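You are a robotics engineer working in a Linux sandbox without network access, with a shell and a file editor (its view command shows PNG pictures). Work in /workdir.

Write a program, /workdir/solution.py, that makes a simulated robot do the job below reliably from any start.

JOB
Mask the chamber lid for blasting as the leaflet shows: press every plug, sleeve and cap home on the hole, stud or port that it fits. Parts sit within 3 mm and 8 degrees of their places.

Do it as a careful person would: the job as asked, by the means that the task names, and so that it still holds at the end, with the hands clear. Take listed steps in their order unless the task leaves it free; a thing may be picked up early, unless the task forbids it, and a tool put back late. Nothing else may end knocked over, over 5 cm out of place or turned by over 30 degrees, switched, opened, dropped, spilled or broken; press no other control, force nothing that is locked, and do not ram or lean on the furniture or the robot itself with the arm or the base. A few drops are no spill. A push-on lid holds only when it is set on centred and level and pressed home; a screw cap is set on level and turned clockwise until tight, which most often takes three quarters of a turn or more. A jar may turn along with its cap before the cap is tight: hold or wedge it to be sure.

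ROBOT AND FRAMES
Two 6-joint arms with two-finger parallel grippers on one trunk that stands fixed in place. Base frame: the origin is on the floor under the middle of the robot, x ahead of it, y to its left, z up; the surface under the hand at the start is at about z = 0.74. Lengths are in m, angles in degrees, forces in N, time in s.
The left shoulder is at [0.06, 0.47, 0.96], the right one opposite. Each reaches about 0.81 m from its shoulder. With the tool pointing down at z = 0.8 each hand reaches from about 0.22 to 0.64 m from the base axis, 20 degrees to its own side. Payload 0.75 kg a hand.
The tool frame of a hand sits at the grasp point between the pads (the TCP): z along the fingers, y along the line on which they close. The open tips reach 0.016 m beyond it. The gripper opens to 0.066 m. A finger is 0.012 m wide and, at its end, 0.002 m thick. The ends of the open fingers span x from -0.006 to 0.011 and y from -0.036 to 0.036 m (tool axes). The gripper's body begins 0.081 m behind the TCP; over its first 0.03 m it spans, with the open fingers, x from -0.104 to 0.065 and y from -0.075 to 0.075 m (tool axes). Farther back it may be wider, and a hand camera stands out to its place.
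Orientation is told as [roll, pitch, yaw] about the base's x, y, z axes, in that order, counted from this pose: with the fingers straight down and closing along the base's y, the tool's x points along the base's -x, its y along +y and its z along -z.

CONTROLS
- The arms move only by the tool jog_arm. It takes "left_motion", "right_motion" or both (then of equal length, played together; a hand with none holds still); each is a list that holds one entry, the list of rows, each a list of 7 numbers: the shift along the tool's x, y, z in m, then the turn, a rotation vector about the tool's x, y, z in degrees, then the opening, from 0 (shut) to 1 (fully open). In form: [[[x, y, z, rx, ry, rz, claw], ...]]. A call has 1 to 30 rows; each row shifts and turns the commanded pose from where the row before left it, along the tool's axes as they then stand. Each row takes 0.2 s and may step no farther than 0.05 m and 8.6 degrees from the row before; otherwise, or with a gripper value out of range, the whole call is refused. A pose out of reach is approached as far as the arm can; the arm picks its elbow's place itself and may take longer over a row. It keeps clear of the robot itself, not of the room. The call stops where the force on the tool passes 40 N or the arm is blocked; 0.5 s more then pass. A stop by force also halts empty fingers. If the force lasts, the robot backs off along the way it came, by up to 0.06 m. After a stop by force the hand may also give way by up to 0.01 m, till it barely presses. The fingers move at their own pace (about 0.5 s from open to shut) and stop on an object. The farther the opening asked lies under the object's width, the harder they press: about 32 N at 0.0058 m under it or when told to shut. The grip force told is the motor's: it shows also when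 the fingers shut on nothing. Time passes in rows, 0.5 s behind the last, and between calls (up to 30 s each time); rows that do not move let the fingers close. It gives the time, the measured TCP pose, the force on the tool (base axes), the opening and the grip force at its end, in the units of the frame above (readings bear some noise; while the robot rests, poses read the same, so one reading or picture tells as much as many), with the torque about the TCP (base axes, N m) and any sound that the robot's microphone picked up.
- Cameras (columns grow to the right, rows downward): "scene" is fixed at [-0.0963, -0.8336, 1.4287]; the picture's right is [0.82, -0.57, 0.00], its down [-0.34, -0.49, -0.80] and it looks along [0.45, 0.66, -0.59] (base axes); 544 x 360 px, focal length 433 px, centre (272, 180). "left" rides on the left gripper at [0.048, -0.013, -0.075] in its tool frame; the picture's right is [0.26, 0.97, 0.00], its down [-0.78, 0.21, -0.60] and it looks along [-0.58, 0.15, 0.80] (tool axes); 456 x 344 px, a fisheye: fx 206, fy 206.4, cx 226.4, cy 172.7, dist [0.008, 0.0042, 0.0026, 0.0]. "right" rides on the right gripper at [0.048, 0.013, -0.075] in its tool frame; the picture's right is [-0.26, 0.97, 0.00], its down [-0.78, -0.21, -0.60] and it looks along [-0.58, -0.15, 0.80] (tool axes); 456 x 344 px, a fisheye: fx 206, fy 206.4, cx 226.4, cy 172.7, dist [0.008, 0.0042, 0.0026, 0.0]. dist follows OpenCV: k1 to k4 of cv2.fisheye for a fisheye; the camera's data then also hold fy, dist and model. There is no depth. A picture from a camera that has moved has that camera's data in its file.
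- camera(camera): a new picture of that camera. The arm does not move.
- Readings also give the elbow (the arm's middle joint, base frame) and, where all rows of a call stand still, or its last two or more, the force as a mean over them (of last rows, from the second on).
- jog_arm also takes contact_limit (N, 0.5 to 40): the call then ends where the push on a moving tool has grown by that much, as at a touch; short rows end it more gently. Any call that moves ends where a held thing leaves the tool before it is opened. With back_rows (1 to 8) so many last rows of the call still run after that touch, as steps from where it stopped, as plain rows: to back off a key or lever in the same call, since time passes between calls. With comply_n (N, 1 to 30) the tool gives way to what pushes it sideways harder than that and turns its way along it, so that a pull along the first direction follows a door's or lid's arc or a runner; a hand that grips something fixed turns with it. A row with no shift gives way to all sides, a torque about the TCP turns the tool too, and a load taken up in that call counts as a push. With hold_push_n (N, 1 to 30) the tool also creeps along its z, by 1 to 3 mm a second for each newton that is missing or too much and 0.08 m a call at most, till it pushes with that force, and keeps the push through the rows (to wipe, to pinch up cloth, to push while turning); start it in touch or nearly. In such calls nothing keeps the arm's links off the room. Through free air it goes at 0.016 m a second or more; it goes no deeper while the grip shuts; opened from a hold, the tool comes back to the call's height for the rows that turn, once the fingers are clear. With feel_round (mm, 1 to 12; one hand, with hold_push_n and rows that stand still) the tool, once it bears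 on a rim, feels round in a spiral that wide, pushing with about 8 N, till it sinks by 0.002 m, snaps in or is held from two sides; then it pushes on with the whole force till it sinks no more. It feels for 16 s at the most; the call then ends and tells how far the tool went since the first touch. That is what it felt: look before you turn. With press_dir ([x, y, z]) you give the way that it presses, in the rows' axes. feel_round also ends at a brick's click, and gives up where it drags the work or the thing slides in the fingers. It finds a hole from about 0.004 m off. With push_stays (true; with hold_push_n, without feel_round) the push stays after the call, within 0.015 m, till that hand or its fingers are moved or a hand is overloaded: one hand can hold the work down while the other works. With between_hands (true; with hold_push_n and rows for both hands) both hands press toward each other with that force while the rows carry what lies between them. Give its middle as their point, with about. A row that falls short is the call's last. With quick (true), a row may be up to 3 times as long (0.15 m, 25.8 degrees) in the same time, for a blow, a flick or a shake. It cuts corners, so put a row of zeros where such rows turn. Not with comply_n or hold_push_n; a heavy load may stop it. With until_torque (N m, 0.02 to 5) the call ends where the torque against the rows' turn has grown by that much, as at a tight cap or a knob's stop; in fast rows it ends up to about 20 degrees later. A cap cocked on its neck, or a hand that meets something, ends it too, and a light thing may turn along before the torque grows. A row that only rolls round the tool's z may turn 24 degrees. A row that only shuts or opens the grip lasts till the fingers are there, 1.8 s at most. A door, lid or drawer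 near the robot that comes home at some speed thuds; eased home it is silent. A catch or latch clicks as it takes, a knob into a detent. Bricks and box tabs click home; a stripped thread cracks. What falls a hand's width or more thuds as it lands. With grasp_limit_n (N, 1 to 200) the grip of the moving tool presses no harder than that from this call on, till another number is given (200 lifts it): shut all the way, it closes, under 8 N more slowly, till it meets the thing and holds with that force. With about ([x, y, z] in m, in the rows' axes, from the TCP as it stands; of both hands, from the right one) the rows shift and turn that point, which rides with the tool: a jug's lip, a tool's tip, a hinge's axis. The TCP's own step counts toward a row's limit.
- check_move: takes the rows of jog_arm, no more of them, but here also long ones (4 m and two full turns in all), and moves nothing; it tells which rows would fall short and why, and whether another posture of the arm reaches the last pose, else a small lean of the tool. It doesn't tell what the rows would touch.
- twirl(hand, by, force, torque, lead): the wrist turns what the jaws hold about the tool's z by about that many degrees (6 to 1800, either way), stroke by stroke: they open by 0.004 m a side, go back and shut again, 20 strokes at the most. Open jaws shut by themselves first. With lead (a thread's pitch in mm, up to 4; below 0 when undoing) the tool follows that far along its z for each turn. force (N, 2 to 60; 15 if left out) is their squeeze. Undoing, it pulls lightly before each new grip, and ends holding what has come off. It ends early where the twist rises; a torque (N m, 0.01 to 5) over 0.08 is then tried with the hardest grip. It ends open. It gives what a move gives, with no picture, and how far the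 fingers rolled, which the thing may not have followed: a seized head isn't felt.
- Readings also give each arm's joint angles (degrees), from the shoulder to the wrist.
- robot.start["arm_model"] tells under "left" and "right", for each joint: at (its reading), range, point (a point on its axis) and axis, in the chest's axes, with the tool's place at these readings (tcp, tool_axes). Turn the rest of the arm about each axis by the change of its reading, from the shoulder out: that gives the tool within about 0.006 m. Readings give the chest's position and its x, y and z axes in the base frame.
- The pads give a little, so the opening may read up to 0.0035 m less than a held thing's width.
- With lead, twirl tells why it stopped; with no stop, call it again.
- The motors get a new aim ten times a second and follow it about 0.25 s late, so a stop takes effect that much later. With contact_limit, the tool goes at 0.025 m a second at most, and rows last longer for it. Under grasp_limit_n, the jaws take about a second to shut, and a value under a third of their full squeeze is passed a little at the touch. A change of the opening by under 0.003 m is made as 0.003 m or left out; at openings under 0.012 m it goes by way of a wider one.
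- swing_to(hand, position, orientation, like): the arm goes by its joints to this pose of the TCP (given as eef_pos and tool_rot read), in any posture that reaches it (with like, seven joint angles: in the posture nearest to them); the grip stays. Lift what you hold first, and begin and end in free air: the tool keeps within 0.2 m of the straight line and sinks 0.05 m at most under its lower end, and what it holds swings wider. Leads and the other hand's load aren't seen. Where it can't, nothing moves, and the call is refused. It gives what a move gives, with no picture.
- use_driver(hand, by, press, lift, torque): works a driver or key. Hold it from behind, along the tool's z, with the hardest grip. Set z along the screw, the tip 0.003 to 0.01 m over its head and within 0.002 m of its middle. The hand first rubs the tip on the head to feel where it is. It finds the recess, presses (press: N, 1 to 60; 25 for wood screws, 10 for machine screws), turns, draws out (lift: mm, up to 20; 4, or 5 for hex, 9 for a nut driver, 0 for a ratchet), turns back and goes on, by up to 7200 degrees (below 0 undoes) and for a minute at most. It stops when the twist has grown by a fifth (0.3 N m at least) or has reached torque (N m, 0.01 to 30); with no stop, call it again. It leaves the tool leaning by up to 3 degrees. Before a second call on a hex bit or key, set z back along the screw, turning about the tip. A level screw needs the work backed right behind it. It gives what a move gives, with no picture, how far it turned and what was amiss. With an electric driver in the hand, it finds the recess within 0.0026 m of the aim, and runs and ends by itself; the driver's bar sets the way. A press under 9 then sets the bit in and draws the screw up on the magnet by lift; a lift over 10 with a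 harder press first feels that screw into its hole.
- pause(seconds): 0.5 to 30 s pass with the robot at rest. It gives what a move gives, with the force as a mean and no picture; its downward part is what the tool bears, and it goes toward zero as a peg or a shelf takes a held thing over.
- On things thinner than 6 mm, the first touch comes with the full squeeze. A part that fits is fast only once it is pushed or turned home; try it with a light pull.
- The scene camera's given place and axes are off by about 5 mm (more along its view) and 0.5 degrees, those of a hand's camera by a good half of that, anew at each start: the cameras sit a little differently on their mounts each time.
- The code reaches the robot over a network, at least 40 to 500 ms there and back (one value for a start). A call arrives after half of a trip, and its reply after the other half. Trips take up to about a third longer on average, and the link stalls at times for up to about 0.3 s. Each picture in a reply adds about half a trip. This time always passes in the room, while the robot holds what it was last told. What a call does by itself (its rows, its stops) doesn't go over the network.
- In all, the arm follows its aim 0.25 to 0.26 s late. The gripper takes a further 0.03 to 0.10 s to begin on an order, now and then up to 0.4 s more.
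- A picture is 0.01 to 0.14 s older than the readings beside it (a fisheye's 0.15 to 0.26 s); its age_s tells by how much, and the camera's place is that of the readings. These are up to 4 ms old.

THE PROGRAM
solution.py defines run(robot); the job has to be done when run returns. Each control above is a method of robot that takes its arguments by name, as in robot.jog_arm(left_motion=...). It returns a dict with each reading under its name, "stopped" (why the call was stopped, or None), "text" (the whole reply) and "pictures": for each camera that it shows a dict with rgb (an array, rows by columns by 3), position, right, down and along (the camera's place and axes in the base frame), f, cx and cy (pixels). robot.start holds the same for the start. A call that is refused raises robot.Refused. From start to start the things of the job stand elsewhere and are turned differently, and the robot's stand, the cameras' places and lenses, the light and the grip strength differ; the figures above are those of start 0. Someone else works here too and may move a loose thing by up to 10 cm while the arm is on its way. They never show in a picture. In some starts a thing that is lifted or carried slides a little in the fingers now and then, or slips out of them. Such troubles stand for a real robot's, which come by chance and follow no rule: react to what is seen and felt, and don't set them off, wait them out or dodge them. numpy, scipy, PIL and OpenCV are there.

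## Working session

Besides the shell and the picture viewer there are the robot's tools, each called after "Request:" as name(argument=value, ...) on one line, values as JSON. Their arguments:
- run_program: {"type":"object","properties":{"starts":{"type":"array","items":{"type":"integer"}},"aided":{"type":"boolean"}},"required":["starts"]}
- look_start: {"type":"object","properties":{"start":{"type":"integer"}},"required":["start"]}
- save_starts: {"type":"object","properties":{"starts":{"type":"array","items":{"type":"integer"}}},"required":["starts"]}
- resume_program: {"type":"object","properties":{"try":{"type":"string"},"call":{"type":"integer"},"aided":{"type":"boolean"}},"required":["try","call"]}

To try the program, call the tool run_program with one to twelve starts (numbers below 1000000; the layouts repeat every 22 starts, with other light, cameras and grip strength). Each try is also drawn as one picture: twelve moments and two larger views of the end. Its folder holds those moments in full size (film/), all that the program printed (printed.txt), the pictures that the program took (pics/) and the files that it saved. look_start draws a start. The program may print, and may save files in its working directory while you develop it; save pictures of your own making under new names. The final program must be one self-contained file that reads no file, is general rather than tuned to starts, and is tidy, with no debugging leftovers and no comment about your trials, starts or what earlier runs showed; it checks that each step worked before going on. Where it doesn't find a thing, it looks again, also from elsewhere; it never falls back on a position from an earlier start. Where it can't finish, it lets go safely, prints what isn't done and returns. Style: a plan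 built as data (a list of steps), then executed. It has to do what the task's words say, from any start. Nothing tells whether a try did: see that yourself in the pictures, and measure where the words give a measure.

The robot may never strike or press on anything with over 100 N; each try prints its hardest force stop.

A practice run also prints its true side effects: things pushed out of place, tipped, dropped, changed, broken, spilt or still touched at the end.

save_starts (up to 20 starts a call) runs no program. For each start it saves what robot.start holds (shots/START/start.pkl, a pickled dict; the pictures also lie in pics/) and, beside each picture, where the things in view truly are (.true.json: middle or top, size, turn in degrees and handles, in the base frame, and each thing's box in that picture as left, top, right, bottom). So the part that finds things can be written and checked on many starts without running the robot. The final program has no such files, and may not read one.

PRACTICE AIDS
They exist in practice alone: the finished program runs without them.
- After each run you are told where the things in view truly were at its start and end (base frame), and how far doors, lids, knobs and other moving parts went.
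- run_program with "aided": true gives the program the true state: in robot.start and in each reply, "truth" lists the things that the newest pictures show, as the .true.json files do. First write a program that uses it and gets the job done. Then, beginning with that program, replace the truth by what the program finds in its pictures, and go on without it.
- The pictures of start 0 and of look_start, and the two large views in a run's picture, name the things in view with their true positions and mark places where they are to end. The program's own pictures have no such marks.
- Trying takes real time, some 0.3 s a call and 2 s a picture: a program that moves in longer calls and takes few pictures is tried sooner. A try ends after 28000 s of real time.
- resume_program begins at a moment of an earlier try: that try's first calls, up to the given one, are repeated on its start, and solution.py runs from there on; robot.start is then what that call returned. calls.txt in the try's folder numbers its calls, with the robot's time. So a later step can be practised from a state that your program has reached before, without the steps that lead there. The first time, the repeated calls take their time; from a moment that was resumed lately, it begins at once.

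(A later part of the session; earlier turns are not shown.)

```bash
cd /workdir && cat src/50_planner.py src/60_survey.py
```

```text
# ---------------------------------------------------------------- choosing grips and regrasps

JAW_SLACK = 10 * MM
HOVER = 35 * MM
SNUG = 3 * MM
PRESS_ROOM = 25 * MM
HOP_COST = 2.0
STROKE = 45 * MM
# Where a raking fingertip starts: how far behind the part's middle and below its top, as shares; and the drawback.
RAKE_STARTS = ((1.6, 0.3, 0), (1.0, 0.15, 1), (0.5, 0.05, 2.5), (0, 0, 4))


@dataclass(eq=False)
class Grips:
    """Ways to hold a part: the tool's frames in the part's, and the drawbacks.

    `openings` are those that the jaws come and go with, on the bench and at a seat.
    """
    frames: np.ndarray
    openings: np.ndarray
    costs: np.ndarray


def openings_for(kind, grip, width):
    """On the bench the jaws must clear all of the part, at a seat only the width that they hold."""
    whole = 2 * abs(apply(inverse(grip), kind.points)[:, 1]).max() + 6 * MM
    return np.round([max(whole, width + JAW_SLACK), width + JAW_SLACK], 4)


@functools.cache
def grips_for(kind):
    """Grips across a part that keep the pads off any wider flange, and end to end on long round parts."""
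    found = []
    width = next(2 * piece[:, 1].max() for piece in kind.pieces if piece[:, 2].max() > kind.hold)
    flanges = [solid for solid in piece_solids(kind, np.eye(4)) if 2 * solid[1][1] > width]

    def pads(depth):
        return TOOL_DOWN @ frame(None, [-PAD_MIDDLE, 0, depth - FINGER_TIP])

    for pitch, (depth, cost) in itertools.product(np.arange(-150, 151, 5) * DEG, ((5 * MM, 0), (2.5 * MM, 0.25))):
        G = shifted(spun(EY, pitch) @ pads(depth), kind.hold * EZ)
        if not flanges or Space(flanges).distance(apply(G, finger_skins(width)[:4])).min() > 0.4 * MM:
            cost += 0.25 * (pitch > 0) + 0.6 * (abs(pitch) > 60 * DEG and depth < 4 * MM)
            found.append((G, openings_for(kind, G, width), cost))
    if kind.round and kind.half[2] > kind.half[0]:
        for sense, (depth, cost) in itertools.product((1, -1), ((4 * MM, 2.5), (2 * MM, 3.5))):
            G = shifted(spun(EX, sense * 90 * DEG) @ pads(depth), kind.middle)
            found.append((G, openings_for(kind, G, 2 * kind.half[2]), cost))
    return Grips(*(np.array(column) for column in zip(*found)))


@functools.cache
def thumbs_for(kind):
    """Ways to set an edge of the shut fingertips on the middle of a part's top."""
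    found = []
    for spin, pitch in itertools.product((0,) if kind.round else range(0, 180, 30), range(-50, 51, 10)):
        edge = frame(None, [FINGER[0, 2 if pitch < 0 else 1], 0, FINGER_TIP])
        G = shifted(spun(EZ, spin * DEG) @ spun(EY, pitch * DEG) @ TOOL_DOWN @ inverse(edge), kind.top)
        found += [(G, (0.0, 0.0), (pitch / 60) ** 2)] * (pitch != 0)
    return Grips(*(np.array(column) for column in zip(*found)))


def strain(q):
    """How awkward these joint angles are: near the end of the reach, near a straight wrist or near a limit."""
    return ((np.maximum(80 * DEG - q[..., 2], 0) / (50 * DEG)) ** 2
            + (np.maximum(32 * DEG - q[..., 4], 0) / (16 * DEG)) ** 2
            + (np.maximum(abs(q[..., 3::2]) - 135 * DEG, 0) ** 2).sum(-1) / (25 * DEG) ** 2)


class Station:
    """A place where a part rests or is to rest, with all the frames of the part that will do as well."""

    def __init__(self, kind, pose, seat=None, cost=0.0, skews=(0,)):
        self.kind, self.pose, self.seat, self.cost = kind, pose, seat, cost
        self.up = pose[:3, 2] if seat else EZ
        turns = spun(EZ, np.arange(0, 360, 10 if kind.round else 180) * DEG)
        pivot = frame(None, apply(pose, kind.hold * EZ))
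        self.frames = np.vstack([pivot @ spun(EZ, skew * DEG) @ inverse(pivot) @ pose @ turns for skew in skews])
        self.drawbacks = np.repeat([(skew / 16) ** 2 for skew in skews], len(turns))
        self.tables = None

    def openings(self, grips):
        return grips.openings[:, 1 if self.seat else 0]

    def holds(self, arm, space, grips, lenient=False):
        """For each grip, the cost of the best way to have it here (or inf), and the part's frame then."""
        tools = self.frames @ grips.frames[:, None]
        lean = np.arccos(np.clip(-tools[..., 2, 2], -1, 1))
        slope = np.arcsin(np.minimum(abs(tools[..., :3, 1] @ self.up), 1))
        g, f = np.nonzero((lean < (74 if lenient else 66) * DEG) & (slope < 23 * DEG))
        q = arm.joints(tools[g, f])
        above = arm.joints(hover_over(tools[g, f], self.up))
        reached = abs(above - q).max(1) < 45 * DEG
        g, f, q = g[reached], f[reached], q[reached]
        gap, openings = np.zeros(len(g)), self.openings(grips)[g]
        for opening in np.unique(openings):
            same = openings == opening
            gap[same] = space.arm_gap(arm.side, q[same] + arm.offsets, opening, SNUG)
        costs = np.full(lean.shape, np.inf)
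        costs[g, f] = ((lean[g, f] / (55 * DEG)) ** 2 + (slope[g, f] / (14 * DEG)) ** 2 + strain(q)
                       + self.drawbacks[f] + np.where(gap > -3 * MM * lenient, (1 - gap / SNUG) ** 2, np.inf))
        if self.seat:
            costs[g, f] += self.clumsiness(arm, tools[g, f], q, lean[g, f])
        return costs.min(1), self.frames[costs.argmin(1)]

    def clumsiness(self, arm, tools, q, lean):
        """What makes fine work at a seat hard: a stretched arm, no reach left for pressing, a flat view of a slot."""
        cramped = np.isnan(arm.joints(shifted(tools, -PRESS_ROOM * self.up))[:, 0])
        return ((np.maximum(60 * DEG - q[:, 2], 0) / (10 * DEG)) ** 2 + 1.5 * cramped
                + (np.maximum(lean - 35 * DEG, 0) / (11 * DEG)) ** 2 * (not self.kind.round))


def hover_over(tools, up):
    """Tool frames above these, and drawn back a little along the fingers."""
    return shifted(tools, HOVER * up - 0.01 * (tools[..., :3, 2] - (tools[..., :3, 2] @ up)[..., None] * up))


@dataclass
class Hop:
    """One arm takes the part, in one grip of a certain width, from `pose` to a station."""
    side: str
    grip: np.ndarray
    width: float
    opening: float
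    pose: np.ndarray
    target: Station


def find_route(arms, space, start, goal, stops, whims):
    """The cheapest chain of hops from one station to another by way of any of the stops, and its cost.

    `whims` are further costs for each arm and grip.
    """
    grips, stations = grips_for(start.kind), [start, goal, *stops]
    for station in stations:
        station.tables = station.tables or [station.holds(arms[side], space, grips) for side in SIDES]
    costs = np.array([[cost for cost, _ in station.tables] for station in stations])
    both = (costs[:, None] + costs[None] + grips.costs + whims).reshape(len(stations), len(stations), -1)
    hop_costs = both.min(2) + HOP_COST + [station.cost for station in stations]
    totals, before = dijkstra(hop_costs, indices=0, return_predecessors=True)
    route, at = [], 1
    while before[at] >= 0:
        side, g = np.unravel_index(both[before[at], at].argmin(), costs.shape[1:])
        source = stations[before[at]]
        route.insert(0, Hop(SIDES[side], grips.frames[g], grips.openings[g, 1] - JAW_SLACK, source.openings(grips)[g],
                            source.tables[side][1][g], stations[at]))
        at = before[at]
    return route, totals[1]


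def tool_turns(slope, step):
    """Turns of the tool on a grid, with the line of the jaws sloping by up to so many degrees; slopes; pitches."""
    grid = np.meshgrid(np.arange(0, 360, 5 * step), np.arange(-slope, slope + 1, 6), np.arange(-57, 58, 3 * step))
    yaw, slope, pitch = (angles.ravel() * DEG for angles in grid)
    return spun(EZ, yaw) @ spun(EX, slope) @ spun(EY, pitch) @ TOOL_DOWN, slope, pitch


def rough_grip(arms, space, part):
    """The best way, however askew, shallow or off centre, to get hold of a part that lies awkwardly.

    Gives its cost, the arm's side, the tool's frame and the opening to come with.
    """
    kind, options = part.kind, [(np.inf, None, None, None)]
    turns, slope, pitch = tool_turns(24, 1)
    along = abs(turns[:, :3, 1] @ part.pose[:3, :3])
    pinches = [(along[:, 2], kind.half[2], kind.middle, 1.0)]
    if kind.round:
        pinches += [(np.hypot(along[:, 0], along[:, 1]), kind.half[0], kind.hold * EZ, 0.0)]
    else:
        pinches += [(along[:, k], kind.half[k], kind.hold * EZ, 1.0 - k) for k in range(2)]
    for (cosine, half, centre, cost), rise, aside in itertools.product(pinches, (0, 2.5, 5), (0, -11, 11, -22, 22)):
        opening = 2 * (half + abs(aside) * MM) + JAW_SLACK
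        costs = (cost + (rise / 3) ** 2 + (aside / 16) ** 2 + (half * np.tan(slope) / (3.5 * MM)) ** 2
                 + (half / (4 * MM)) ** 2 * (1 / np.maximum(cosine, 0.01) ** 2 - 1) + (pitch / (60 * DEG)) ** 2)
        use = np.flatnonzero((costs < 7) & (opening < FULL_OPENING + 3 * MM))
        tools = shifted(turns[use] @ frame(None, [-PAD_MIDDLE, 0, 2.5 * MM - FINGER_TIP]), apply(part.pose, centre)
                        + rise * MM * EZ + aside * MM * unit(turns[use, :3, 1] * [1, 1, 0]))
        for side, arm in arms.items():
            q = arm.joints(tools)
            good = np.flatnonzero(abs(arm.joints(hover_over(tools, EZ)) - q).max(1) < 45 * DEG)
            good = good[costs[use][good] < min(option[0] for option in options)]
            gap = space.arm_gap(side, q[good] + arm.offsets, min(opening, FULL_OPENING), SNUG)
            totals = np.where(gap > -2.5 * MM, costs[use][good] + 0.4 * strain(q[good]) + 1.5 * (1 - gap / SNUG) ** 2, np.inf)
            if len(good):
                options.append((totals.min(), side, tools[good[totals.argmin()]], min(opening, FULL_OPENING)))
    return min(options, key=lambda option: option[0])


def headroom(arms, space, place):
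    """The most room that a hand can have with its fingertips at a place."""
    tools = shifted(tool_turns(12, 2)[0] @ frame(None, [-PAD_MIDDLE, 0, -FINGER_TIP]), place)
    gaps = [-0.03]
    for side, arm in arms.items():
        q = arm.joints(tools)
        gaps += list(space.arm_gap(side, q[np.isfinite(q[:, 0])] + arm.offsets, 0.03, 6 * MM))
    return max(gaps)


def thread_through(arm, space, toe, turn, places):
    """Tool frames that take a point of the tool through these places, swaying to keep clear, and the room at each."""
    sways = np.array([frame(rot(np.array(sway) * DEG)) for sway in itertools.product((0, -2, 2, -4, 4), repeat=3)])
    for place in places:
        tools = shifted(sways @ turn @ frame(None, -toe), place)
        q = arm.joints(tools)
        good = np.flatnonzero(abs(arm.joints(hover_over(tools, EZ)) - q).max(1) < 45 * DEG)
        gaps = space.arm_gap(arm.side, q[good] + arm.offsets, FULL_OPENING, SNUG)
        if not len(good) or gaps.max() < -3 * MM:
            return
        best = np.argmax(gaps - 0.3 * MM * strain(q[good]) - 3 * MM * abs(sways[good] - np.eye(4)).sum((1, 2)))
        turn = frame(tools[good[best], :3, :3])
        yield tools[good[best]], gaps[best]


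def best_rake(arms, space, part, whim):
    """The best stroke of one fingertip that rakes a part to where a hand has more room.

    The tip starts behind the part or, failing that, on it. Gives the cost, the arm's side and the tool's frames.
    """
    options, points = [(np.inf, None, None)], apply(part.pose, part.kind.points) - part.middle
    tall, turns = np.ptp(points[:, 2]), tool_turns(54, 1)[0]
    top = np.r_[part.middle[:2], BENCH_Z + 0.92 * tall]
    ways = [way for way in circle(1, 16) if space.distance(top + points + 0.6 * STROKE * way).min() > 0]
    lacks = [(6 * MM - headroom(arms, space, part.middle + STROKE * way + 2 * MM * EZ)) / (2.5 * MM) for way in ways]
    goals = sorted(zip(lacks, ways), key=lambda goal: goal[0])[:4]
    for (side, arm), sense in itertools.product(arms.items(), (1, -1)):
        toe = np.array([PAD_MIDDLE, sense * (FULL_OPENING / 2 + MM), FINGER_TIP])
        tools = shifted(turns @ frame(None, -toe), top)[sense * turns[:, 2, 1] < -0.2]
        q = arm.joints(tools)
        good = np.flatnonzero(np.isfinite(q[:, 0]))
        roomiest = good[np.argsort(-space.arm_gap(side, q[good] + arm.offsets, FULL_OPENING, ROOMY))[:20:7]]
        for (lack, way), (back, down, cost), k in itertools.product(goals, RAKE_STARTS, roomiest):
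            if lack + cost < min(option[0] for option in options):
                start = top - back * (-points @ way).max() * way - down * tall * EZ
                places = start + np.outer(np.linspace(0, STROKE, 8), way)
                stroke = list(thread_through(arm, space, toe, frame(tools[k, :3, :3]), places))
                if len(stroke) > 3:
                    frames, gaps = zip(*stroke)
                    cost += lack + len(places) - len(stroke) + 0.5 * (1 - min(gaps) / SNUG) ** 2 + whim()
                    options.append((cost, side, np.array(frames)))
    return min(options, key=lambda option: option[0])


# ---------------------------------------------------------------- looking round

class Trouble(Exception):
    """A step did not work."""


class Lookout:
    """Moves the hands' cameras round the bench and keeps the world up to date."""

    def __init__(self, robot):
        self.robot = robot
        self.chance = np.random.default_rng(0)
        self.pictures = [Picture(data, (0.5 if name == "scene" else 4) * DEG)
                         for name, data in robot.start["pictures"].items()]
        turns = np.arange(-24, 25, 2) * DEG
        foot, _ = spot(self.pictures, LID_MARKS, (0.5, 0), (0.25, 0.5), turns)
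        leaflet, _ = spot(self.pictures, leaflet_marks(), foot[:2, 3] + (0.15, 0), (0.15, 0.55), turns)
        self.world = World(shifted(foot, LID_HEIGHT * EZ), leaflet)
        self.arms = {side: Arm(robot, side, self.world.calibration) for side in SIDES}

    def use(self, side):
        """Parks the other arm and gives this one."""
        for arm in self.arms.values():
            if arm.side != side and not arm.parked:
                arm.go(PARKED, self.world.space())
        return self.arms[side]

    def view(self, target, distances, dislike, sides=SIDES):
        """Takes a picture of a point from the viewpoint that is least awkward and least disliked."""
        space, options = self.world.space(), []
        for side, (rank, distance) in itertools.product(sides, enumerate(distances)):
            arm = self.arms[side]
            q, ways, costs = arm.viewpoints(space, target, distance)
            costs += rank + dislike(q, ways) + 0.15 * np.linalg.norm(q - arm.q, axis=1)
            options += [(costs[k], side, q[k]) for k in np.argsort(costs)[:3]]
        for _, side, q in sorted(options, key=lambda option: option[0])[:4]:
            arm = self.use(side)
            arm.claw = 1.0
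            if arm.go(q, space, still=1):
                return arm, arm.look()
        return None, None

    def slantness(self, q, ways):
        """A dislike of slant views, a little different each time."""
        return 3 * (1 - ways[:, 2]) + 0.6 * self.chance.random(len(q))

    def calibrate(self, side):
        """Looks at the lid in postures as different as may be, which shows how the arm truly stands."""
        postures, taken = [], 0

        def sameness(q, ways):
            apart = [np.linalg.norm((q - other)[:, 3:] * [1, 1.5, 0.5], axis=1) for other in postures]
            return 4 * np.exp(-np.min(apart, 0) / (40 * DEG)) if apart else 3 * (1 - ways[:, 2])

        for _ in range(12):
            distances = (0.19, 0.24, 0.3, 0.36) if taken else (0.26, 0.32, 0.38)
            arm, picture = self.view(self.world.lid[:3, 3], distances, sameness, [side])
            if arm is None:
                break
            postures.append(arm.q)
            if self.world.read_lid(arm, picture) is not None:
                self.pictures.append(picture)
                taken += 1
            if taken == 6:
                break
        for picture in self.pictures[3:]:
            picture.pose = self.world.calibration.camera(*picture.taken)
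        if taken < 3:
            raise Trouble(f"the {side} hand's camera does not find the lid")

    def sweep(self, side=None):
        """Yields new pictures of those parts of the bench that the pictures so far show badly."""
        world, given_up = self.world, []
        grid = apply(world.lid, [(x, y, 8 * MM - LID_HEIGHT) for x in np.arange(-0.24, 0.25, 0.03)
                                 for y in np.arange(-0.51, 0.52, 0.03)])
        fixtures = Space(world.fixtures())
        grid = grid[(fixtures.distance(grid) > 8 * MM) & (grid[:, 0] > 0.22) & (grid[:, 0] < 0.76)]
        grid = grid[~fixtures.blocks(grid + 0.4 * EZ, grid)]
        if side:
            grid = grid[(grid[:, 1] - world.lid[1, 3] / 2) * np.sign(SHOULDER[side][1]) > 0]
        while True:
            unseen = np.ones(len(grid), bool)
            for picture in self.pictures:
                around = picture.project(grid[:, None] + circle(0.02, 4))
                unseen &= ~((picture.range_to(grid) < 0.33) & picture.shows(around).all(1) & (picture.doubt < DEG)
                            & ~fixtures.blocks(picture.pose[:3, 3], grid, 4 * MM))
            for place in given_up:
                unseen &= np.linalg.norm(grid - place, axis=1) > 0.08
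            if unseen.sum() < 3:
                return
            left = grid[unseen]
            target = left[np.exp(-((left[:, None] - left) ** 2).sum(2) / 0.12 ** 2).sum(1).argmax()]
            given_up.append(target)
            arm, picture = self.view(target, (0.22, 0.29), self.slantness, [side] if side else SIDES)
            if arm:
                self.pictures.append(picture)
                yield picture

    def survey(self):
        for side in SIDES:
            self.calibrate(side)
            list(self.sweep(side))
        list(self.sweep())
        self.world.calibration.pin()
        self.world.read_fixtures(self.pictures)
        del self.pictures[:3]
        while self.pictures:
            self.world.read_parts(self.pictures.pop(0))

    def view_from_above(self, place):
        return self.view(place, (0.18, 0.23, 0.29), self.slantness)[1]

    def review(self, place):
        """Looks at a place afresh, and forgets the doubtful parts that don't show there."""
        picture = self.view_from_above(place)
        if picture:
            self.world.read_parts(picture)
            if (abs(apply(inverse(self.world.lid), place)[:2]) < LID_HALF + 0.04).all():
                self.world.read_parts(picture, on_lid=True)
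        self.world.parts = [part for part in self.world.parts if np.isfinite(part.distance)]

    def search(self, kind):
        """Looks for a part of this kind on the lid, then over the whole bench."""
        self.pictures = []
        for place in apply(self.world.lid, [0.07 * EY, -0.07 * EY]):
            if not self.world.loose(kind):
                self.review(place)
        pictures = self.sweep()
        while not self.world.loose(kind):
            picture = next(pictures, None)
            if picture is None:
                raise Trouble(f"no loose {kind.name} is to be seen")
            self.world.read_parts(picture)

    def check_ends(self, sleeve):
        """Looks at a lying sleeve's ends in turn till it is clear which of them is open."""
        for sense in (1, -1, 1, -1):
            if abs(sleeve.hollow) > 1.5:
                break
            inward = sense * sleeve.pose[:3, 2]
            _, picture = self.view(sleeve.middle, (0.14, 0.18),
                                   lambda q, ways: 8 * (1 + ways @ inward) + self.chance.random(len(q)))
            if not picture or not self.in_sight(sleeve, picture):
                continue
            self.refit(sleeve, [picture])
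            for sign, end in ((1, sleeve.pose), (-1, sleeve.pose @ SLEEVE.end_for_end)):
                darkness = bore_darkness(picture, end)
                if darkness is not None and not self.world.space(sleeve).blocks(picture.pose[:3, 3], end[:3, 3], 2 * MM):
                    sleeve.hollow += sign * (2 if darkness > 0.22 else -1 if darkness < 0.08 else 0)
        if sleeve.hollow < 0:
            sleeve.pose, sleeve.hollow = sleeve.pose @ SLEEVE.end_for_end, -sleeve.hollow

    def in_sight(self, part, picture):
        """Masks what stands before a part in a picture; tells whether enough of the part is left."""
        kind = part.kind.proud if part.hole else part.kind
        picture.screen(Space(self.world.things(part)), apply(part.pose, kind.middle), np.linalg.norm(kind.half))
        return picture.shows(picture.project(apply(part.pose, kind.points))).mean() > 0.4

    def refit(self, part, pictures):
        """Measures a part anew in close pictures; gives the turn about the upright and the shift that this makes.

        Where the first picture has shown it, a later one that shows it badly, in the hand's shadow, changes nothing.
        """
        kind = part.kind.proud if part.hole else part.kind
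        guesses, middle = [part.pose], apply(part.pose, kind.middle)
        if len(pictures) == 1:
            (_, centre), = cover(pictures[0], kind, guesses, 10 * MM)
            guesses.append(shifted(part.pose, pictures[0].on_level(centre, middle[2]) - middle))
        spreads = [spread_about(part.pose, frame(None, middle), (1.5, 1.5, 10), (5, 5, rise)) for rise in (1, 0.1)]
        fits = [fit_part(pictures, kind, *start, (7, 5, 3, 2, 2)) for start in itertools.product(guesses, spreads)]
        pose, share = max(fits, key=lambda fit: fit[1] - (abs(apply(fit[0], kind.middle) - middle)[2] / (7 * MM)) ** 2)
        if share < 0.5 or cover(pictures[-1], kind, [pose], 0)[0][0] < 0.4:
            if len(pictures) > 1:
                return np.eye(4)
            part.distance, part.hole = np.inf, None
            raise Trouble(f"a {kind.name} is not as it was seen")
        change = spun(EZ, rotvec(pose[:3, :3] @ part.pose[:3, :3].T)[2])
        change = shifted(change, apply(pose, kind.hold * EZ) - apply(change @ part.pose, kind.hold * EZ))
        part.pose = change @ part.pose
        if part.kind in CAPS and abs(part.pose[2, 2]) > 0.95 and len(pictures) == 1:
            self.check_side(part, pictures[0])
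        return change

    def check_side(self, cap, picture):
        """Makes sure which side of a flat-lying cap is up."""
        shadow = lip_shadow(picture, cap.kind, cap.middle)
        if shadow is not None and (shadow > 0.32 if cap.usual else shadow < 0.2):
            cap.pose = cap.pose @ cap.kind.end_for_end
            raise Trouble(f"a {cap.kind.name} lies the other way up")
```

```bash
cd /workdir && cat src/70_hands.py
```

```text
# ---------------------------------------------------------------- handling the parts

PADS = frame(None, [PAD_MIDDLE, 0, 11 * MM])
EMPTY = 3 * MM
WELL_IN = 3.2 * MM
# Pushes: a force, and the radius of the circles that the hand makes meanwhile.
FEELING = ((6, 0), (5, 1.5 * MM), (6, 2.5 * MM), (11, 1.2 * MM), (6, 3.5 * MM))
PUSHES_IN_GRIP = ((9, 0), (13, 0), (16, 0), (14, 1 * MM))
PUSHES_ON_TOP = ((10, 0), (16, 0), (21, 0), (25, 0), (28, 0), (22, 1 * MM), (30, 0), (33, 0))


@dataclass
class Load:
    """A part in the hand. `held` is its frame in the tool's, `stance` the tool's rotation when it took it."""
    part: Part
    held: np.ndarray
    stance: np.ndarray

    @property
    def skin(self):
        (x, y, z), (dx, dy, dz) = self.part.kind.middle, self.part.kind.half
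        return apply(self.held, skin(np.array([[z + s * dz, x - dx, x + dx, y - dy, y + dy] for s in (1, -1)])))


def releases(arm):
    """The openings at which an arm leaves its load, on the bench and at a seat."""
    return openings_for(arm.load.part.kind, inverse(arm.load.held), arm.opening + 1.2 * MM)


def depth_in(home, arm):
    """How far the load is in its seat, going by the arm's joints; at most 0 where it is too far aside for that."""
    kind = arm.load.part.kind
    x, y, z = apply(inverse(home) @ arm.pose @ arm.load.held, kind.tip) - kind.tip
    depth = kind.entry - z
    return depth if np.hypot(x, y) < 2.5 * MM + depth / 4 else min(depth, 0)


def lengthwise(up, across):
    """A tolerance for `Arm.settle` that is this tight across a direction, and three times as wide along it."""
    return (np.eye(3) - 0.7 * np.outer(up, up)) / across


def fit_held(picture, kind, tool, held):
    """Fits a part between the pads, near `held` or else wherever it may have slid; gives its frame in the tool's."""
    pads, guess = tool @ PADS, tool @ held
    fits = [fit_part([picture], kind, guess, spread_about(guess, pads, (2, 6, 2), (1.5, 0.4, 1.5)))]
    if fits[0][1] < 0.75:
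        poses = pads @ spun(EY, np.arange(-60, 61, 10) * DEG) @ inverse(pads) @ guess
        for (_, centre), pose in sorted(zip(cover(picture, kind, poses, 10 * MM), poses), key=lambda item: -item[0][0])[:3]:
            middle = apply(pose, kind.middle)
            slid = picture.pose[:3, 3] + picture.ray(centre) * picture.range_to(middle) - middle
            pose = shifted(pose, slid - (slid @ tool[:3, 1]) * tool[:3, 1])
            pose, share = fit_part([picture], kind, pose, spread_about(pose, pads, (4, 8, 4), (4, 0.6, 4)))
            fits.append((pose, share - 0.05))
    pose, share = max(fits, key=lambda fit: fit[1])
    return inverse(tool) @ pose, share


class Hands(Lookout):
    """Picks parts up, puts them down and presses them home. `setbacks` counts the troubles in the present step."""

    setbacks = 0

    def travel(self, arm, tool, without=None):
        if not arm.go(arm.joints(tool), self.world.space(without), still=1):
            raise Trouble("the hand did not get there")

    def rise(self, arm, up=EZ):
        """Lifts the hand clear of what it was at, if need be by the shoulder alone."""
        start = arm.pose
        arm.slide(hover_over(start, up), still=1)
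        for _ in range(3):
            if (arm.pose - start)[:3, 3] @ up > 0.7 * HOVER:
                return
            arm.follow([arm.q - 2.5 * DEG * np.eye(6)[1]], 1, False)
        raise Trouble("the hand does not come clear")

    def approach(self, arm, part, tool, opening, pictures):
        """Brings the hand, by sight, to this frame that is given for the part as it was last seen.

        The jaws come with at least the given opening, and a wider one where there is room for it.
        """
        world = self.world

        def gap(width):
            return world.space(part).arm_gap(arm.side, joints_for(arm.side, tool[None]), width, SNUG)[0]

        widths = np.minimum(opening + np.array([9, 6, 3, 0]) * MM, FULL_OPENING)
        opening = next((width for width in widths if gap(width) > gap(opening) - 0.2 * MM), opening)
        arm.claw = opening / FULL_OPENING
        self.travel(arm, hover_over(tool, EZ))
        for height in (15 * MM, 0):
            picture = arm.look()
            if height:
                world.read_lid(arm, picture)
                distance, part.distance = part.distance, 0.0
                world.read_parts(picture)
                part.distance = distance
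            if self.in_sight(part, picture):
                pictures = [*pictures, picture]
                change = self.refit(part, pictures)
                if np.linalg.norm(change[:3, :3] - np.eye(3)) > 0.35 or np.linalg.norm((change @ tool - tool)[:3, 3]) > 14 * MM:
                    raise Trouble(f"a {part.kind.name} has moved")
                tool = change @ tool
            if not np.isfinite(joints_for(arm.side, tool)).all() or gap(opening) < -4.5 * MM:
                raise Trouble(f"there is no room at a {part.kind.name}")
            through = arm.slide(shifted(tool, height * EZ), still=1)
            if not through or (arm.force[2] > 12 and (arm.pose - tool)[2, 3] > height + 4 * MM):
                raise Trouble(f"the hand did not get down to a {part.kind.name}")
            arm.settle(shifted(tool, height * EZ), PADS[:3, 3], lengthwise(EZ, 2.5 * MM) if height else np.eye(3) / MM)

    def take(self, part, side, tool, opening, pictures=()):
        """Picks a part up. `tool` is the tool's frame for that as the part was last seen."""
        world, arm = self.world, self.use(side)
        self.approach(arm, part, tool, opening, pictures)
        closed, up = arm.pose, part.pose[:3, 2] if part.hole else EZ
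        arm.set_jaws(0)
        if arm.opening < EMPTY:
            arm.set_jaws(opening)
            part.distance, part.hole = np.inf, None
            raise Trouble(f"the jaws missed a {part.kind.name}")
        if part.hole and part.hole.kind is part.kind:
            self.draw_out(arm, up)
        arm.load = Load(part, inverse(closed) @ part.pose, closed[:3, :3])
        world.parts, part.hole = [other for other in world.parts if other is not part], None
        self.rise(arm, up)
        self.check_hold(arm)
        return arm

    def rake(self, part, side, tools):
        """Rakes a part along the bench with one fingertip, and looks where it has got to."""
        arm, before = self.use(side), part.middle
        arm.claw = 1.0
        self.travel(arm, hover_over(tools[0], EZ))
        self.world.read_lid(arm, arm.look())
        part.distance = np.inf
        arm.slide(shifted(tools[0], 6 * MM * EZ))
        if arm.slide(tools[0], False, 1):
            arm.drag(tools, 2.5)
        self.rise(arm)
        self.review(before + (tools[-1] - tools[0])[:3, 3] / 2)
        if any(np.linalg.norm(other.middle - before) < 5 * MM for other in self.world.loose(part.kind)):
            raise Trouble(f"a {part.kind.name} did not budge")

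    def draw_out(self, arm, up):
        """Eases a part that is stuck short of home out of its seat."""
        start, opening = arm.pose, arm.opening
        for force in (6, 11, 16, 19):
            arm.bear(PADS[:3, 3], -force * up, 1 * MM)
            if (arm.pose - start)[:3, 3] @ up > 8 * MM and arm.opening > EMPTY:
                return
        arm.relax()
        arm.set_jaws(opening + JAW_SLACK)
        raise Trouble("a part is stuck in its seat")

    def check_hold(self, arm):
        if arm.opening < EMPTY:
            raise Trouble(f"a {arm.load.part.kind.name} slipped out")

    def measure_load(self, arm):
        """Finds how the part sits between the pads, if need be over free mat, where it shows best."""
        load = arm.load
        for attempt in range(3):
            self.check_hold(arm)
            picture = arm.look()
            held, share = fit_held(picture, load.part.kind, arm.pose, load.held)
            behind = picture.on_level(picture.project(apply(arm.pose @ held, load.part.kind.middle)), BENCH_Z)
            if share > 0.75 - 0.07 * attempt and (attempt or Space(self.world.things()).distance(behind) > 0.025):
                load.held = held
                return
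            self.travel(arm, shifted(self.over_free_spot(arm, 3 * attempt), 0.05 * EZ))
        raise Trouble(f"a {load.part.kind.name} does not show well in the hand")

    def over_free_spot(self, arm, whim=0.0, tilts=(0,)):
        """A frame of the tool in which its load touches free mat, turned as it was taken but for one of the tilts.

        Tilts that lay the load low are preferred.
        """
        load, spots, tools, drawbacks = arm.load, self.world.free_spots(), [], []
        points = np.vstack([apply(load.held, load.part.kind.points), *finger_skins(releases(arm)[0])])
        for tilt in tilts:
            stance = frame(load.stance) @ spun(EY, tilt * DEG)
            middle = apply(stance @ load.held, load.part.kind.middle)
            foot = np.r_[middle[:2], apply(stance, points)[:, 2].min()]
            turned_round = spun(EZ, np.arange(0, 360, 10) * DEG) @ shifted(stance, -foot)
            tools += [shifted(turned_round, place) for place in spots]
            drawbacks += [(middle - foot)[2] / (1.5 * MM) + (tilt / 70) ** 2] * len(turned_round) * len(spots)
        tools = np.vstack(tools)
        q = arm.joints(tools)
        good = np.flatnonzero((abs(arm.joints(shifted(tools, 0.05 * EZ)) - q).max(1) < 45 * DEG) & (tools[:, 2, 2] < -0.3))
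        if not len(good):
            raise Trouble("no free spot is within reach")
        q = q[good]
        gap = Space(self.world.things()).arm_gap(arm.side, q + arm.offsets, releases(arm)[0], ROOMY)
        costs = np.array(drawbacks)[good] + strain(q) + 6 * (1 - gap / ROOMY) ** 2 + 0.3 * np.linalg.norm(q - arm.q, axis=1)
        return tools[good[np.argmin(costs + (whim + self.setbacks / 2) * self.chance.random(len(q)))]]

    def put_down(self, arm, tool, sure=True):
        """Sets the load on the bench with the tool in this frame."""
        part = arm.load.part
        self.travel(arm, hover_over(tool, EZ))
        arm.slide(shifted(tool, 5 * MM * EZ))
        arm.slide(shifted(tool, (-0.5 if sure else 1.5) * MM * EZ), False, 1)
        self.check_hold(arm)
        part.pose, part.distance = arm.pose @ arm.load.held, 0.3 if sure else np.inf
        part.pose[2, 3] -= apply(part.pose, part.kind.points)[:, 2].min() - BENCH_Z
        self.let_go(arm, releases(arm)[0], EZ)
        self.world.parts.append(part)

    def put_aside(self, arm):
        """Lays the load down on free mat, and looks how it has come to lie."""
        part = arm.load.part
        self.put_down(arm, self.over_free_spot(arm, tilts=(0, -55, 55, -75, 75)), sure=False)
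        part.hollow = 0.0
        self.review(part.middle)

    def let_go(self, arm, opening, up):
        arm.relax()
        arm.set_jaws(opening)
        arm.load = None
        self.rise(arm, up)

    def placing(self, arm, station):
        """The part's frame in which the hand, holding it as it does, brings it best to this station."""
        grip = Grips(inverse(arm.load.held)[None], releases(arm)[None], np.zeros(1))
        costs, frames = station.holds(arm, self.world.space(), grip, lenient=True)
        if not np.isfinite(costs[0]):
            raise Trouble(f"the {station.kind.name} sits awkwardly in the hand")
        return frames[0]

    def line_up(self, arm, station):
        """Brings the load to just above a seat's mouth, by sight; gives the part's frame when it will be home.

        Gives None if the load seems to have slid far between the pads.
        """
        world, load, kind = self.world, arm.load, station.kind
        home = self.placing(arm, station)
        on_lid = inverse(world.lid) @ home
        self.travel(arm, hover_over(home @ inverse(load.held), station.up))
        for height in (8 * MM, 2.5 * MM):
            self.check_hold(arm)
            picture = arm.look()
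            if kind is not SLEEVE:
                held, share = fit_held(picture, kind, arm.pose, load.held)
                tips = np.array([apply(arm.pose @ T, kind.tip) for T in (held, load.held)])
                slid = np.linalg.norm(tips[0] - tips[1])
                if share > 0.6 and slid > 8 * MM:
                    return None
                if share > 0.6 and (slid > 5 * MM or np.ptp(picture.project(tips), axis=0).max() > 3):
                    load.held = held
            picture.hide([apply(arm.pose @ load.held, piece) for piece in kind.pieces])
            lid = world.read_lid(arm, picture)
            home = (world.lid if lid is None else lid) @ on_lid
            tool = shifted(home @ inverse(load.held), (kind.entry + height) * station.up)
            if not arm.slide(tool, still=1):
                raise Trouble(f"the hand did not get down to the {station.seat.name}")
        for higher in (0, 3 * MM):
            if arm.settle(shifted(tool, higher * station.up), apply(load.held, kind.tip), lengthwise(station.up, 0.5 * MM)):
                break
        return home

    def enter(self, arm, home):
        """Lowers the load into or onto its seat, feeling round if need be; tells whether it found its way in."""
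        load, up, snaps = arm.load, home[:3, 2], arm.snaps
        kind, tool = load.part.kind, home @ inverse(load.held)
        arm.slide(shifted(tool, (kind.entry - 5 * MM) * up), False, 1)
        for force, radius in FEELING:
            if arm.snaps == snaps and depth_in(home, arm) < WELL_IN:
                arm.bear(apply(load.held, kind.tip), force * up, radius, apply(home, kind.tip))
        if arm.snaps > snaps:
            return True
        if depth_in(home, arm) < kind.bite:
            stopped = arm.pose
            arm.slide(shifted(stopped, 7 * MM * up), False, 1)
            return (arm.pose - stopped)[:3, 3] @ up < 2.5 * MM
        if kind.round and depth_in(home, arm) < kind.entry - 4.5 * MM:
            arm.slide(tool, False, 1)
        return True

    def press(self, arm, point, home, pushes, snaps):
        """Pushes ever harder till a snap is heard beyond this count of them, or the point has passed its home."""
        for force, radius in pushes:
            passed = apply(inverse(home) @ arm.pose, point)[2] < -(2 + 0.08 * force) * MM
            if arm.snaps > snaps or passed or not arm.bear(point, force * home[:3, 2], radius):
                break
        return arm.snaps > snaps

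    def insert(self, arm, station):
        """Stands the load in a seat and, if that is its own, presses it as hard as the grip allows."""
        load, seat, kind = arm.load, station.seat, station.kind
        for _ in range(3):
            home = self.line_up(arm, station)
            snaps = arm.snaps
            if home is not None and self.enter(arm, home):
                break
            self.rise(arm, station.up)
            self.travel(arm, shifted(self.over_free_spot(arm), 0.05 * EZ))
            self.measure_load(arm)
        else:
            raise Trouble(f"the {kind.name} does not go in at the {seat.name}")
        self.check_hold(arm)
        if seat.kind is kind:
            hold = kind.hold * EZ
            seat.filled = self.press(arm, apply(load.held, hold), home @ frame(None, hold), PUSHES_IN_GRIP, snaps)
        if not seat.filled:
            load.part.pose, load.part.hole = home, seat
            self.world.parts.append(load.part)
        self.let_go(arm, releases(arm)[1], station.up)

    def thumb(self, part):
        """Presses a part that stands in its own seat home from above, with the shut fingertips."""
        world, seat, kind = self.world, part.hole, part.kind
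        station, grips, options = Station(kind, world.lid @ seat.home, seat), thumbs_for(kind), []
        for side, arm in self.arms.items():
            costs, frames = station.holds(arm, world.space(part), grips, lenient=True)
            costs += grips.costs + part.failures * self.chance.random(len(costs)) + 0.8 * arm.parked
            options += zip(costs, itertools.repeat(side), grips.frames, frames)
        cost, side, grip, home = min(options, key=lambda option: option[0])
        if np.isinf(cost):
            raise Trouble(f"the {seat.name} can't be pressed on")
        arm, on_lid, point = self.use(side), inverse(world.lid) @ home, apply(inverse(grip), kind.top)
        arm.claw = 0.0
        self.travel(arm, hover_over(home @ grip, station.up))
        picture = arm.look()
        picture.hide([apply(part.pose, piece) for piece in kind.proud.pieces])
        lid = world.read_lid(arm, picture)
        home = (world.lid if lid is None else lid) @ on_lid
        above = shifted(home @ grip, 11 * MM * station.up)
        arm.slide(above, still=1)
        arm.settle(above, point, lengthwise(station.up, 0.8 * MM))
        snaps, top = arm.snaps, home @ frame(None, kind.top)
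        arm.slide(home @ grip, False, 1)
        seat.filled = self.press(arm, point, top, PUSHES_ON_TOP[:1], snaps)
        if apply(inverse(top) @ arm.pose, point)[2] < kind.entry - kind.bite + 1.5 * MM:
            seat.filled = self.press(arm, point, top, PUSHES_ON_TOP[1:], snaps)
        if seat.filled:
            world.parts.remove(part)
        arm.relax()
        self.rise(arm, station.up)
```

```bash
cd /workdir && cat src/80_job.py; cat dev.py
```

```text
# ---------------------------------------------------------------- the job

SKEWS = (0, -12, 12, -24, 24)
FAIR_ROUTE, POOR_ROUTE, FAIR_GRIP = 6.0, 14.0, 6.0
TRIES_PER_STEP = 16


class Job(Hands):
    """The steps of the plan."""

    troubled = False

    def station_of(self, part):
        if part.hole:
            return Station(part.kind, part.pose, part.hole)
        return Station(part.kind, part.pose, skews=(0,) if part.kind in (SLOT_PLUG, *CAPS) else SKEWS)

    def bench_stops(self, kind):
        """Stations on free mat where a part can be laid or stood for a new grip."""
        stops = []
        for place, (rank, rest) in itertools.product(self.world.free_spots(), enumerate(kind.rests[:2])):
            turns = (0,) if kind.round and rest[1] % 180 == 0 else range(0, 360, 30)
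            stops += [Station(kind, kind.resting(rest, turn * DEG, place), cost=0.5 + rank * kind.round) for turn in turns]
        return stops

    def best_route(self, seat):
        """The part that is easiest to bring to this seat, the hops for that, and their cost."""
        world, kind = self.world, seat.kind
        taken = [part.hole for part in world.parts]
        goal = Station(kind, world.lid @ seat.home, seat)
        stops = [Station(kind, world.lid @ hole.home, hole) for hole in world.seats
                 if hole.takes(kind) and hole.kind is not kind and not hole.filled and hole not in taken]
        starts = {part: self.station_of(part) for part in world.loose(kind)}
        whims = min(max(self.setbacks - 1, 0), 4) * (self.chance.random((len(SIDES), len(grips_for(kind).costs))) - 0.3)
        for more_stops in (list, lambda: self.bench_stops(kind)):
            stops += more_stops()
            options = [(part, *find_route(self.arms, world.space(part), start, goal, stops, whims))
                       for part, start in starts.items()]
            part, route, cost = min(options, key=lambda option: min(option[2], 99) + option[0].failures
                                    - 3 * (option[0].hole is not None))
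            if cost < FAIR_ROUTE:
                break
        return part, route, cost

    def fetch(self, part):
        """Moves a part that lies awkwardly to free mat, or first a neighbour that is in the way."""
        world = self.world
        picture = self.view_from_above(part.middle)
        pictures = [picture] if picture and self.in_sight(part, picture) else []
        if pictures:
            self.refit(part, pictures)
        cost, side, tool, opening = rough_grip(self.arms, world.space(part), part)
        others = [other for other in world.parts if other is not part and np.linalg.norm(other.middle - part.middle) < 0.12]
        if cost > FAIR_GRIP and others:
            bare_cost, bare_side, bare_tool, bare_opening = rough_grip(self.arms, Space([BENCH, *world.fixtures()]), part)
            if bare_cost < FAIR_GRIP:
                q = joints_for(bare_side, bare_tool[None])
                part = min(others, key=lambda other: Space(piece_solids(other.kind, other.pose))
                           .arm_gap(bare_side, q, bare_opening, ROOMY)[0])
                pictures, (cost, side, tool, opening) = [], rough_grip(self.arms, world.space(part), part)
        if cost > FAIR_GRIP and part.middle[2] < BENCH_Z + 0.02 and (side is None or self.setbacks % 3 < 2):
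            _, rake_side, tools = best_rake(self.arms, world.space(part), part, lambda: self.setbacks * self.chance.random())
            if rake_side:
                return self.rake(part, rake_side, tools)
        if side is None:
            raise Trouble(f"a {part.kind.name} can't be got at")
        self.put_aside(self.take(part, side, tool, opening, pictures))

    def advance(self, seat):
        """Takes one part one hop nearer to being home on this seat."""
        world, kind = self.world, seat.kind
        for part in world.parts:
            if part.hole is seat:
                part.failures += 1
                return self.thumb(part) if part.kind is kind and part.failures % 3 else self.fetch(part)
        if not world.loose(kind):
            self.search(kind)
            return
        for part in world.loose(kind) if kind is SLEEVE else ():
            if part.usual and not part.hollow:
                self.check_ends(part)
            if not part.hollow:
                return self.fetch(part)
        part, route, cost = self.best_route(seat)
        part.failures += 1
        if cost > POOR_ROUTE or part.failures % 3 == 0:
            return self.fetch(part)
        hop = route[0]
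        arm = self.take(part, hop.side, hop.pose @ hop.grip, hop.opening)
        if abs(arm.opening + MM - hop.width) > 3.5 * MM:
            raise Trouble(f"a {kind.name} is askew in the hand")
        centred = inverse(hop.grip)
        arm.load.held = shifted(centred, (apply(arm.load.held, kind.hold * EZ) - apply(centred, kind.hold * EZ)) * [1, 0, 1])
        self.measure_load(arm)
        if hop.target.seat:
            self.insert(arm, hop.target)
        else:
            self.put_down(arm, self.placing(arm, hop.target) @ inverse(arm.load.held))
        part.failures = 0

    def recover(self):
        """After a trouble: lifts and empties the hands, and looks again wherever a part is in doubt."""
        world, places = self.world, []
        for arm in self.arms.values():
            if arm.load and arm.opening < EMPTY:
                arm.load = None
                places.append(np.r_[arm.pose[:2, 3], BENCH_Z])
            if arm.room(world.space(), arm.q[None])[0] < ROOMY:
                self.rise(arm)
            if arm.load:
                self.put_aside(arm)
        for place in places + [part.middle for part in world.parts if np.isinf(part.distance)][:1]:
            self.review(place)

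    def persist(self, action):
        """Repeats an action till it tells that all is done, recovering from troubles on the way."""
        self.setbacks = 0
        for _ in range(TRIES_PER_STEP):
            try:
                if self.troubled:
                    self.recover()
                self.troubled = False
                if action():
                    return
            except Trouble:
                self.troubled = True
                self.setbacks += 1

    def awkward(self):
        """A part that no hand gets a good grip on once those before it are on the lid, or None."""
        world = self.world
        for part in world.parts:
            seats = [replace(seat, filled=KINDS.index(seat.kind) <= KINDS.index(part.kind)) for seat in world.seats]
            space = Space([BENCH, *world.fixtures(), *lid_solids(world.lid, seats)])
            station, grips = self.station_of(part), grips_for(part.kind)
            cost = min((station.holds(arm, space, grips)[0] + grips.costs).min() for arm in self.arms.values())
            if cost > FAIR_GRIP and rough_grip(self.arms, space, part)[0] > FAIR_GRIP / 2:
                return part

    def gather(self):
        """Brings out the parts that lie awkwardly while the lid is still bare."""
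        self.persist(lambda: self.setbacks > 5 or (part := self.awkward()) is None or self.fetch(part))

    def mask(self, name):
        seat = next(seat for seat in self.world.seats if seat.name == name)
        self.persist(lambda: seat.filled or self.advance(seat))

    def park(self):
        """Empties the hands and draws them back from the work."""
        self.persist(lambda: all(arm.parked for arm in [self.use(side) for side in SIDES]))


PLAN = [("survey",), ("gather",), *(("mask", seat.name) for seat in lid_seats()), ("park",)]


def run(robot):
    job = Job(robot)
    for step, *details in PLAN:
        getattr(job, step)(*details)
    print("Not masked:", [seat.name for seat in job.world.seats if not seat.filled])
import glob,pickle,sys,json,time
for _f in sorted(glob.glob('/workdir/src/*.py')): exec(compile(open(_f).read(),_f,'exec'))
from tools import *
np.set_printoptions(linewidth=200,suppress=True)
def load(run):
    L=pickle.load(open(run+'/log.pkl','rb'))
    for l in L:
        if 'pic' in l and l['pic']['rgb'].ndim<3: l['pic']['rgb']=cv2.imdecode(l['pic']['rgb'],1)
    return L
def cams(run): return [l for l in load(run) if l['kind']=='cam']
def tread(h,r): return frame(Rotation.from_euler('xyz',r[h+'_tool_rot'],degrees=True).as_matrix(),r[h+"_eef_pos"])@TOOL_DOWN
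def dots(p,uv,s=2,im=None,col=(0,0,255),r=1):
    if im is None: im=cv2.resize(p.rgb[...,::-1],None,fx=s,fy=s,interpolation=cv2.INTER_CUBIC)
    for u in uv:
        if abs(u).max()<2000: cv2.circle(im,(int((u[0]*s+(s-1)/2)*16),int((u[1]*s+(s-1)/2)*16)),int(16*r),col,-1,cv2.LINE_AA,4)
    return im
def pic_of(l,x=None):
    p=Picture(l['pic']); cal=Calibration(np.eye(4)); cal.x=l['x'] if x is None else x
    if l['h']!='scene': p.tool=cal.tool(l['h'],l['q'][l['h']]); p.pose=p.tool@cal.mount(l["h"]); p.hide(apply(p.tool,finger_skins(l["r"][l["h"]+"_opening"])))
    return p
def crop(p,P,half=45,s=4,uv=None):
    u=p.project(np.array(P)[None])[0]; M=np.array([[s,0,s*(half-u[0])],[0,s,s*(half-u[1])]],float)
    im=cv2.warpAffine(p.rgb[...,::-1],M,(2*half*s,2*half*s),flags=cv2.INTER_CUBIC)
    for k,W in enumerate(uv or []):
        for w in W: cv2.circle(im,tuple(int(v*16) for v in M@[w[0],w[1],1]),16,[(0,0,255),(0,255,255),(255,0,255)][k],-1,cv2.LINE_AA,4)
    return im
def rect(p,T,xs,ys,s=10,grid=5):
    """picture resampled on plane z=0 of T; xs, ys ranges in mm; columns=x, rows=y"""
    X,Y=np.meshgrid(np.arange(xs[0],xs[1],1/s),np.arange(ys[0],ys[1],1/s)); P=apply(T,np.stack([X,Y,0*X],-1)*MM)
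    uv=p.project(P).astype(np.float32); im=cv2.remap(p.rgb[...,::-1],uv[...,0],uv[...,1],cv2.INTER_CUBIC); return im
def ruled(im,xs,ys,s=10,grid=5):
    im=im.copy(); o=im.copy()
    for v in range(-300,300,grid):
        if xs[0]<=v<xs[1]: u=int((v-xs[0])*s); cv2.line(o,(u,0),(u,9999),(0,200,0) if v else (0,0,255)); cv2.putText(im,str(v),(u+1,10),0,.35,(0,0,255));cv2.putText(o,str(v),(u+1,10),0,.35,(0,0,255))
        if ys[0]<=v<ys[1]: u=int((v-ys[0])*s); cv2.line(o,(0,u),(9999,u),(0,200,0) if v else (0,0,255)); cv2.putText(im,str(v),(0,u-1),0,.35,(0,0,255));cv2.putText(o,str(v),(0,u-1),0,.35,(0,0,255))
    return cv2.addWeighted(im,.55,o,.45,0)
NAME={'small masking plug':SMALL_PLUG,'large masking plug':LARGE_PLUG,'stud sleeve':SLEEVE,'slot plug':SLOT_PLUG,'wide port cap':WIDE_CAP,'narrow port cap':NARROW_CAP}
def truth_of(s):
    out=[]
    for f in glob.glob(f'/workdir/shots/*/pics/000_*.true.json'):
        if int(f.split('/')[3])%22==s%22:
            for t in json.load(open(f))['things']:
                if t['name'] in NAME and not any(o['name']==t['name'] and np.linalg.norm(np.subtract(o['centre'],t['centre']))<.008 for o in out): out.append(t)
    return out
def world_of(run):
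    d=pickle.load(open(run+'/world.pkl','rb')); w=World(np.eye(4),d['leaflet']); w.calibration.x=d['x']; w.wall,w.bars=d['wall'],d['bars']
    w.parts=[Part(next(k for k in KINDS if k.name==n),P,ds) for n,P,ds in d['parts']]; return w
def topview(w,pics,s=1000):
    X,Y=np.meshgrid(np.arange(.82,.18,-1/s),w.lid[1,3]+np.arange(.58,-.58,-1/s),indexing='ij'); G=np.stack([X,Y,0*X+.748],-1); tot=0; ws=1e-9; F=Space(w.fixtures())
    for p in pics:
        uv=p.project(G); wt=p.shows(uv)/p.range_to(G)**8*(1-.999*cv2.resize(F.blocks(p.pose[:3,3],G[::4,::4]).astype(np.float32),G.shape[1::-1])); tot=tot+wt[...,None]*p.sample(p.sharp,uv); ws=ws+wt
    im=np.ascontiguousarray((tot/ws[...,None]).astype(np.uint8)[...,::-1]); px=lambda P:np.c_[(Y[0,0]-P[:,1])*s,(X[0,0]-P[:,0])*s].astype(np.int32)
    for T,h,c in w.fixtures():
        B=apply(T,np.array(list(itertools.product((1,-1),repeat=3)))*h); cv2.polylines(im,[cv2.convexHull(px(B))],True,(255,0,255),1)
    for p in w.parts:
        for pc in p.kind.pieces: cv2.polylines(im,[cv2.convexHull(px(apply(p.pose,pc)))],True,(0,0,0) if p.kind.colour in('white','yellow') else (255,255,255),1)
    return im
def world_at(run,n):
    d=[w for w in pickle.load(open(run+'/worlds.pkl','rb')) if w['n']<=n][-1]; w=World(np.eye(4),d['leaflet']); w.calibration.x=d['x']; w.wall,w.bars,w.mat=d['wall'],d['bars'],d['mat']
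    for s,f in zip(w.seats,d['filled']): s.filled=f
    w.parts=[Part(next(k for k in KINDS if k.name==n),P,ds) for n,P,ds in d['parts']]; return w
def outl(p,k,pose,sp=1.5):
    T=inverse(p.pose)@pose; return p.pixel(apply(T,outline(k.pieces,T,sp*MM)[0]))
def grid_of(ims,n,f='tmp/a.png'):
    ims=list(ims)
    while len(ims)%n: ims.append(0*ims[0])
    cv2.imwrite(f,np.vstack([np.hstack(ims[i:i+n]) for i in range(0,len(ims),n)]))
```

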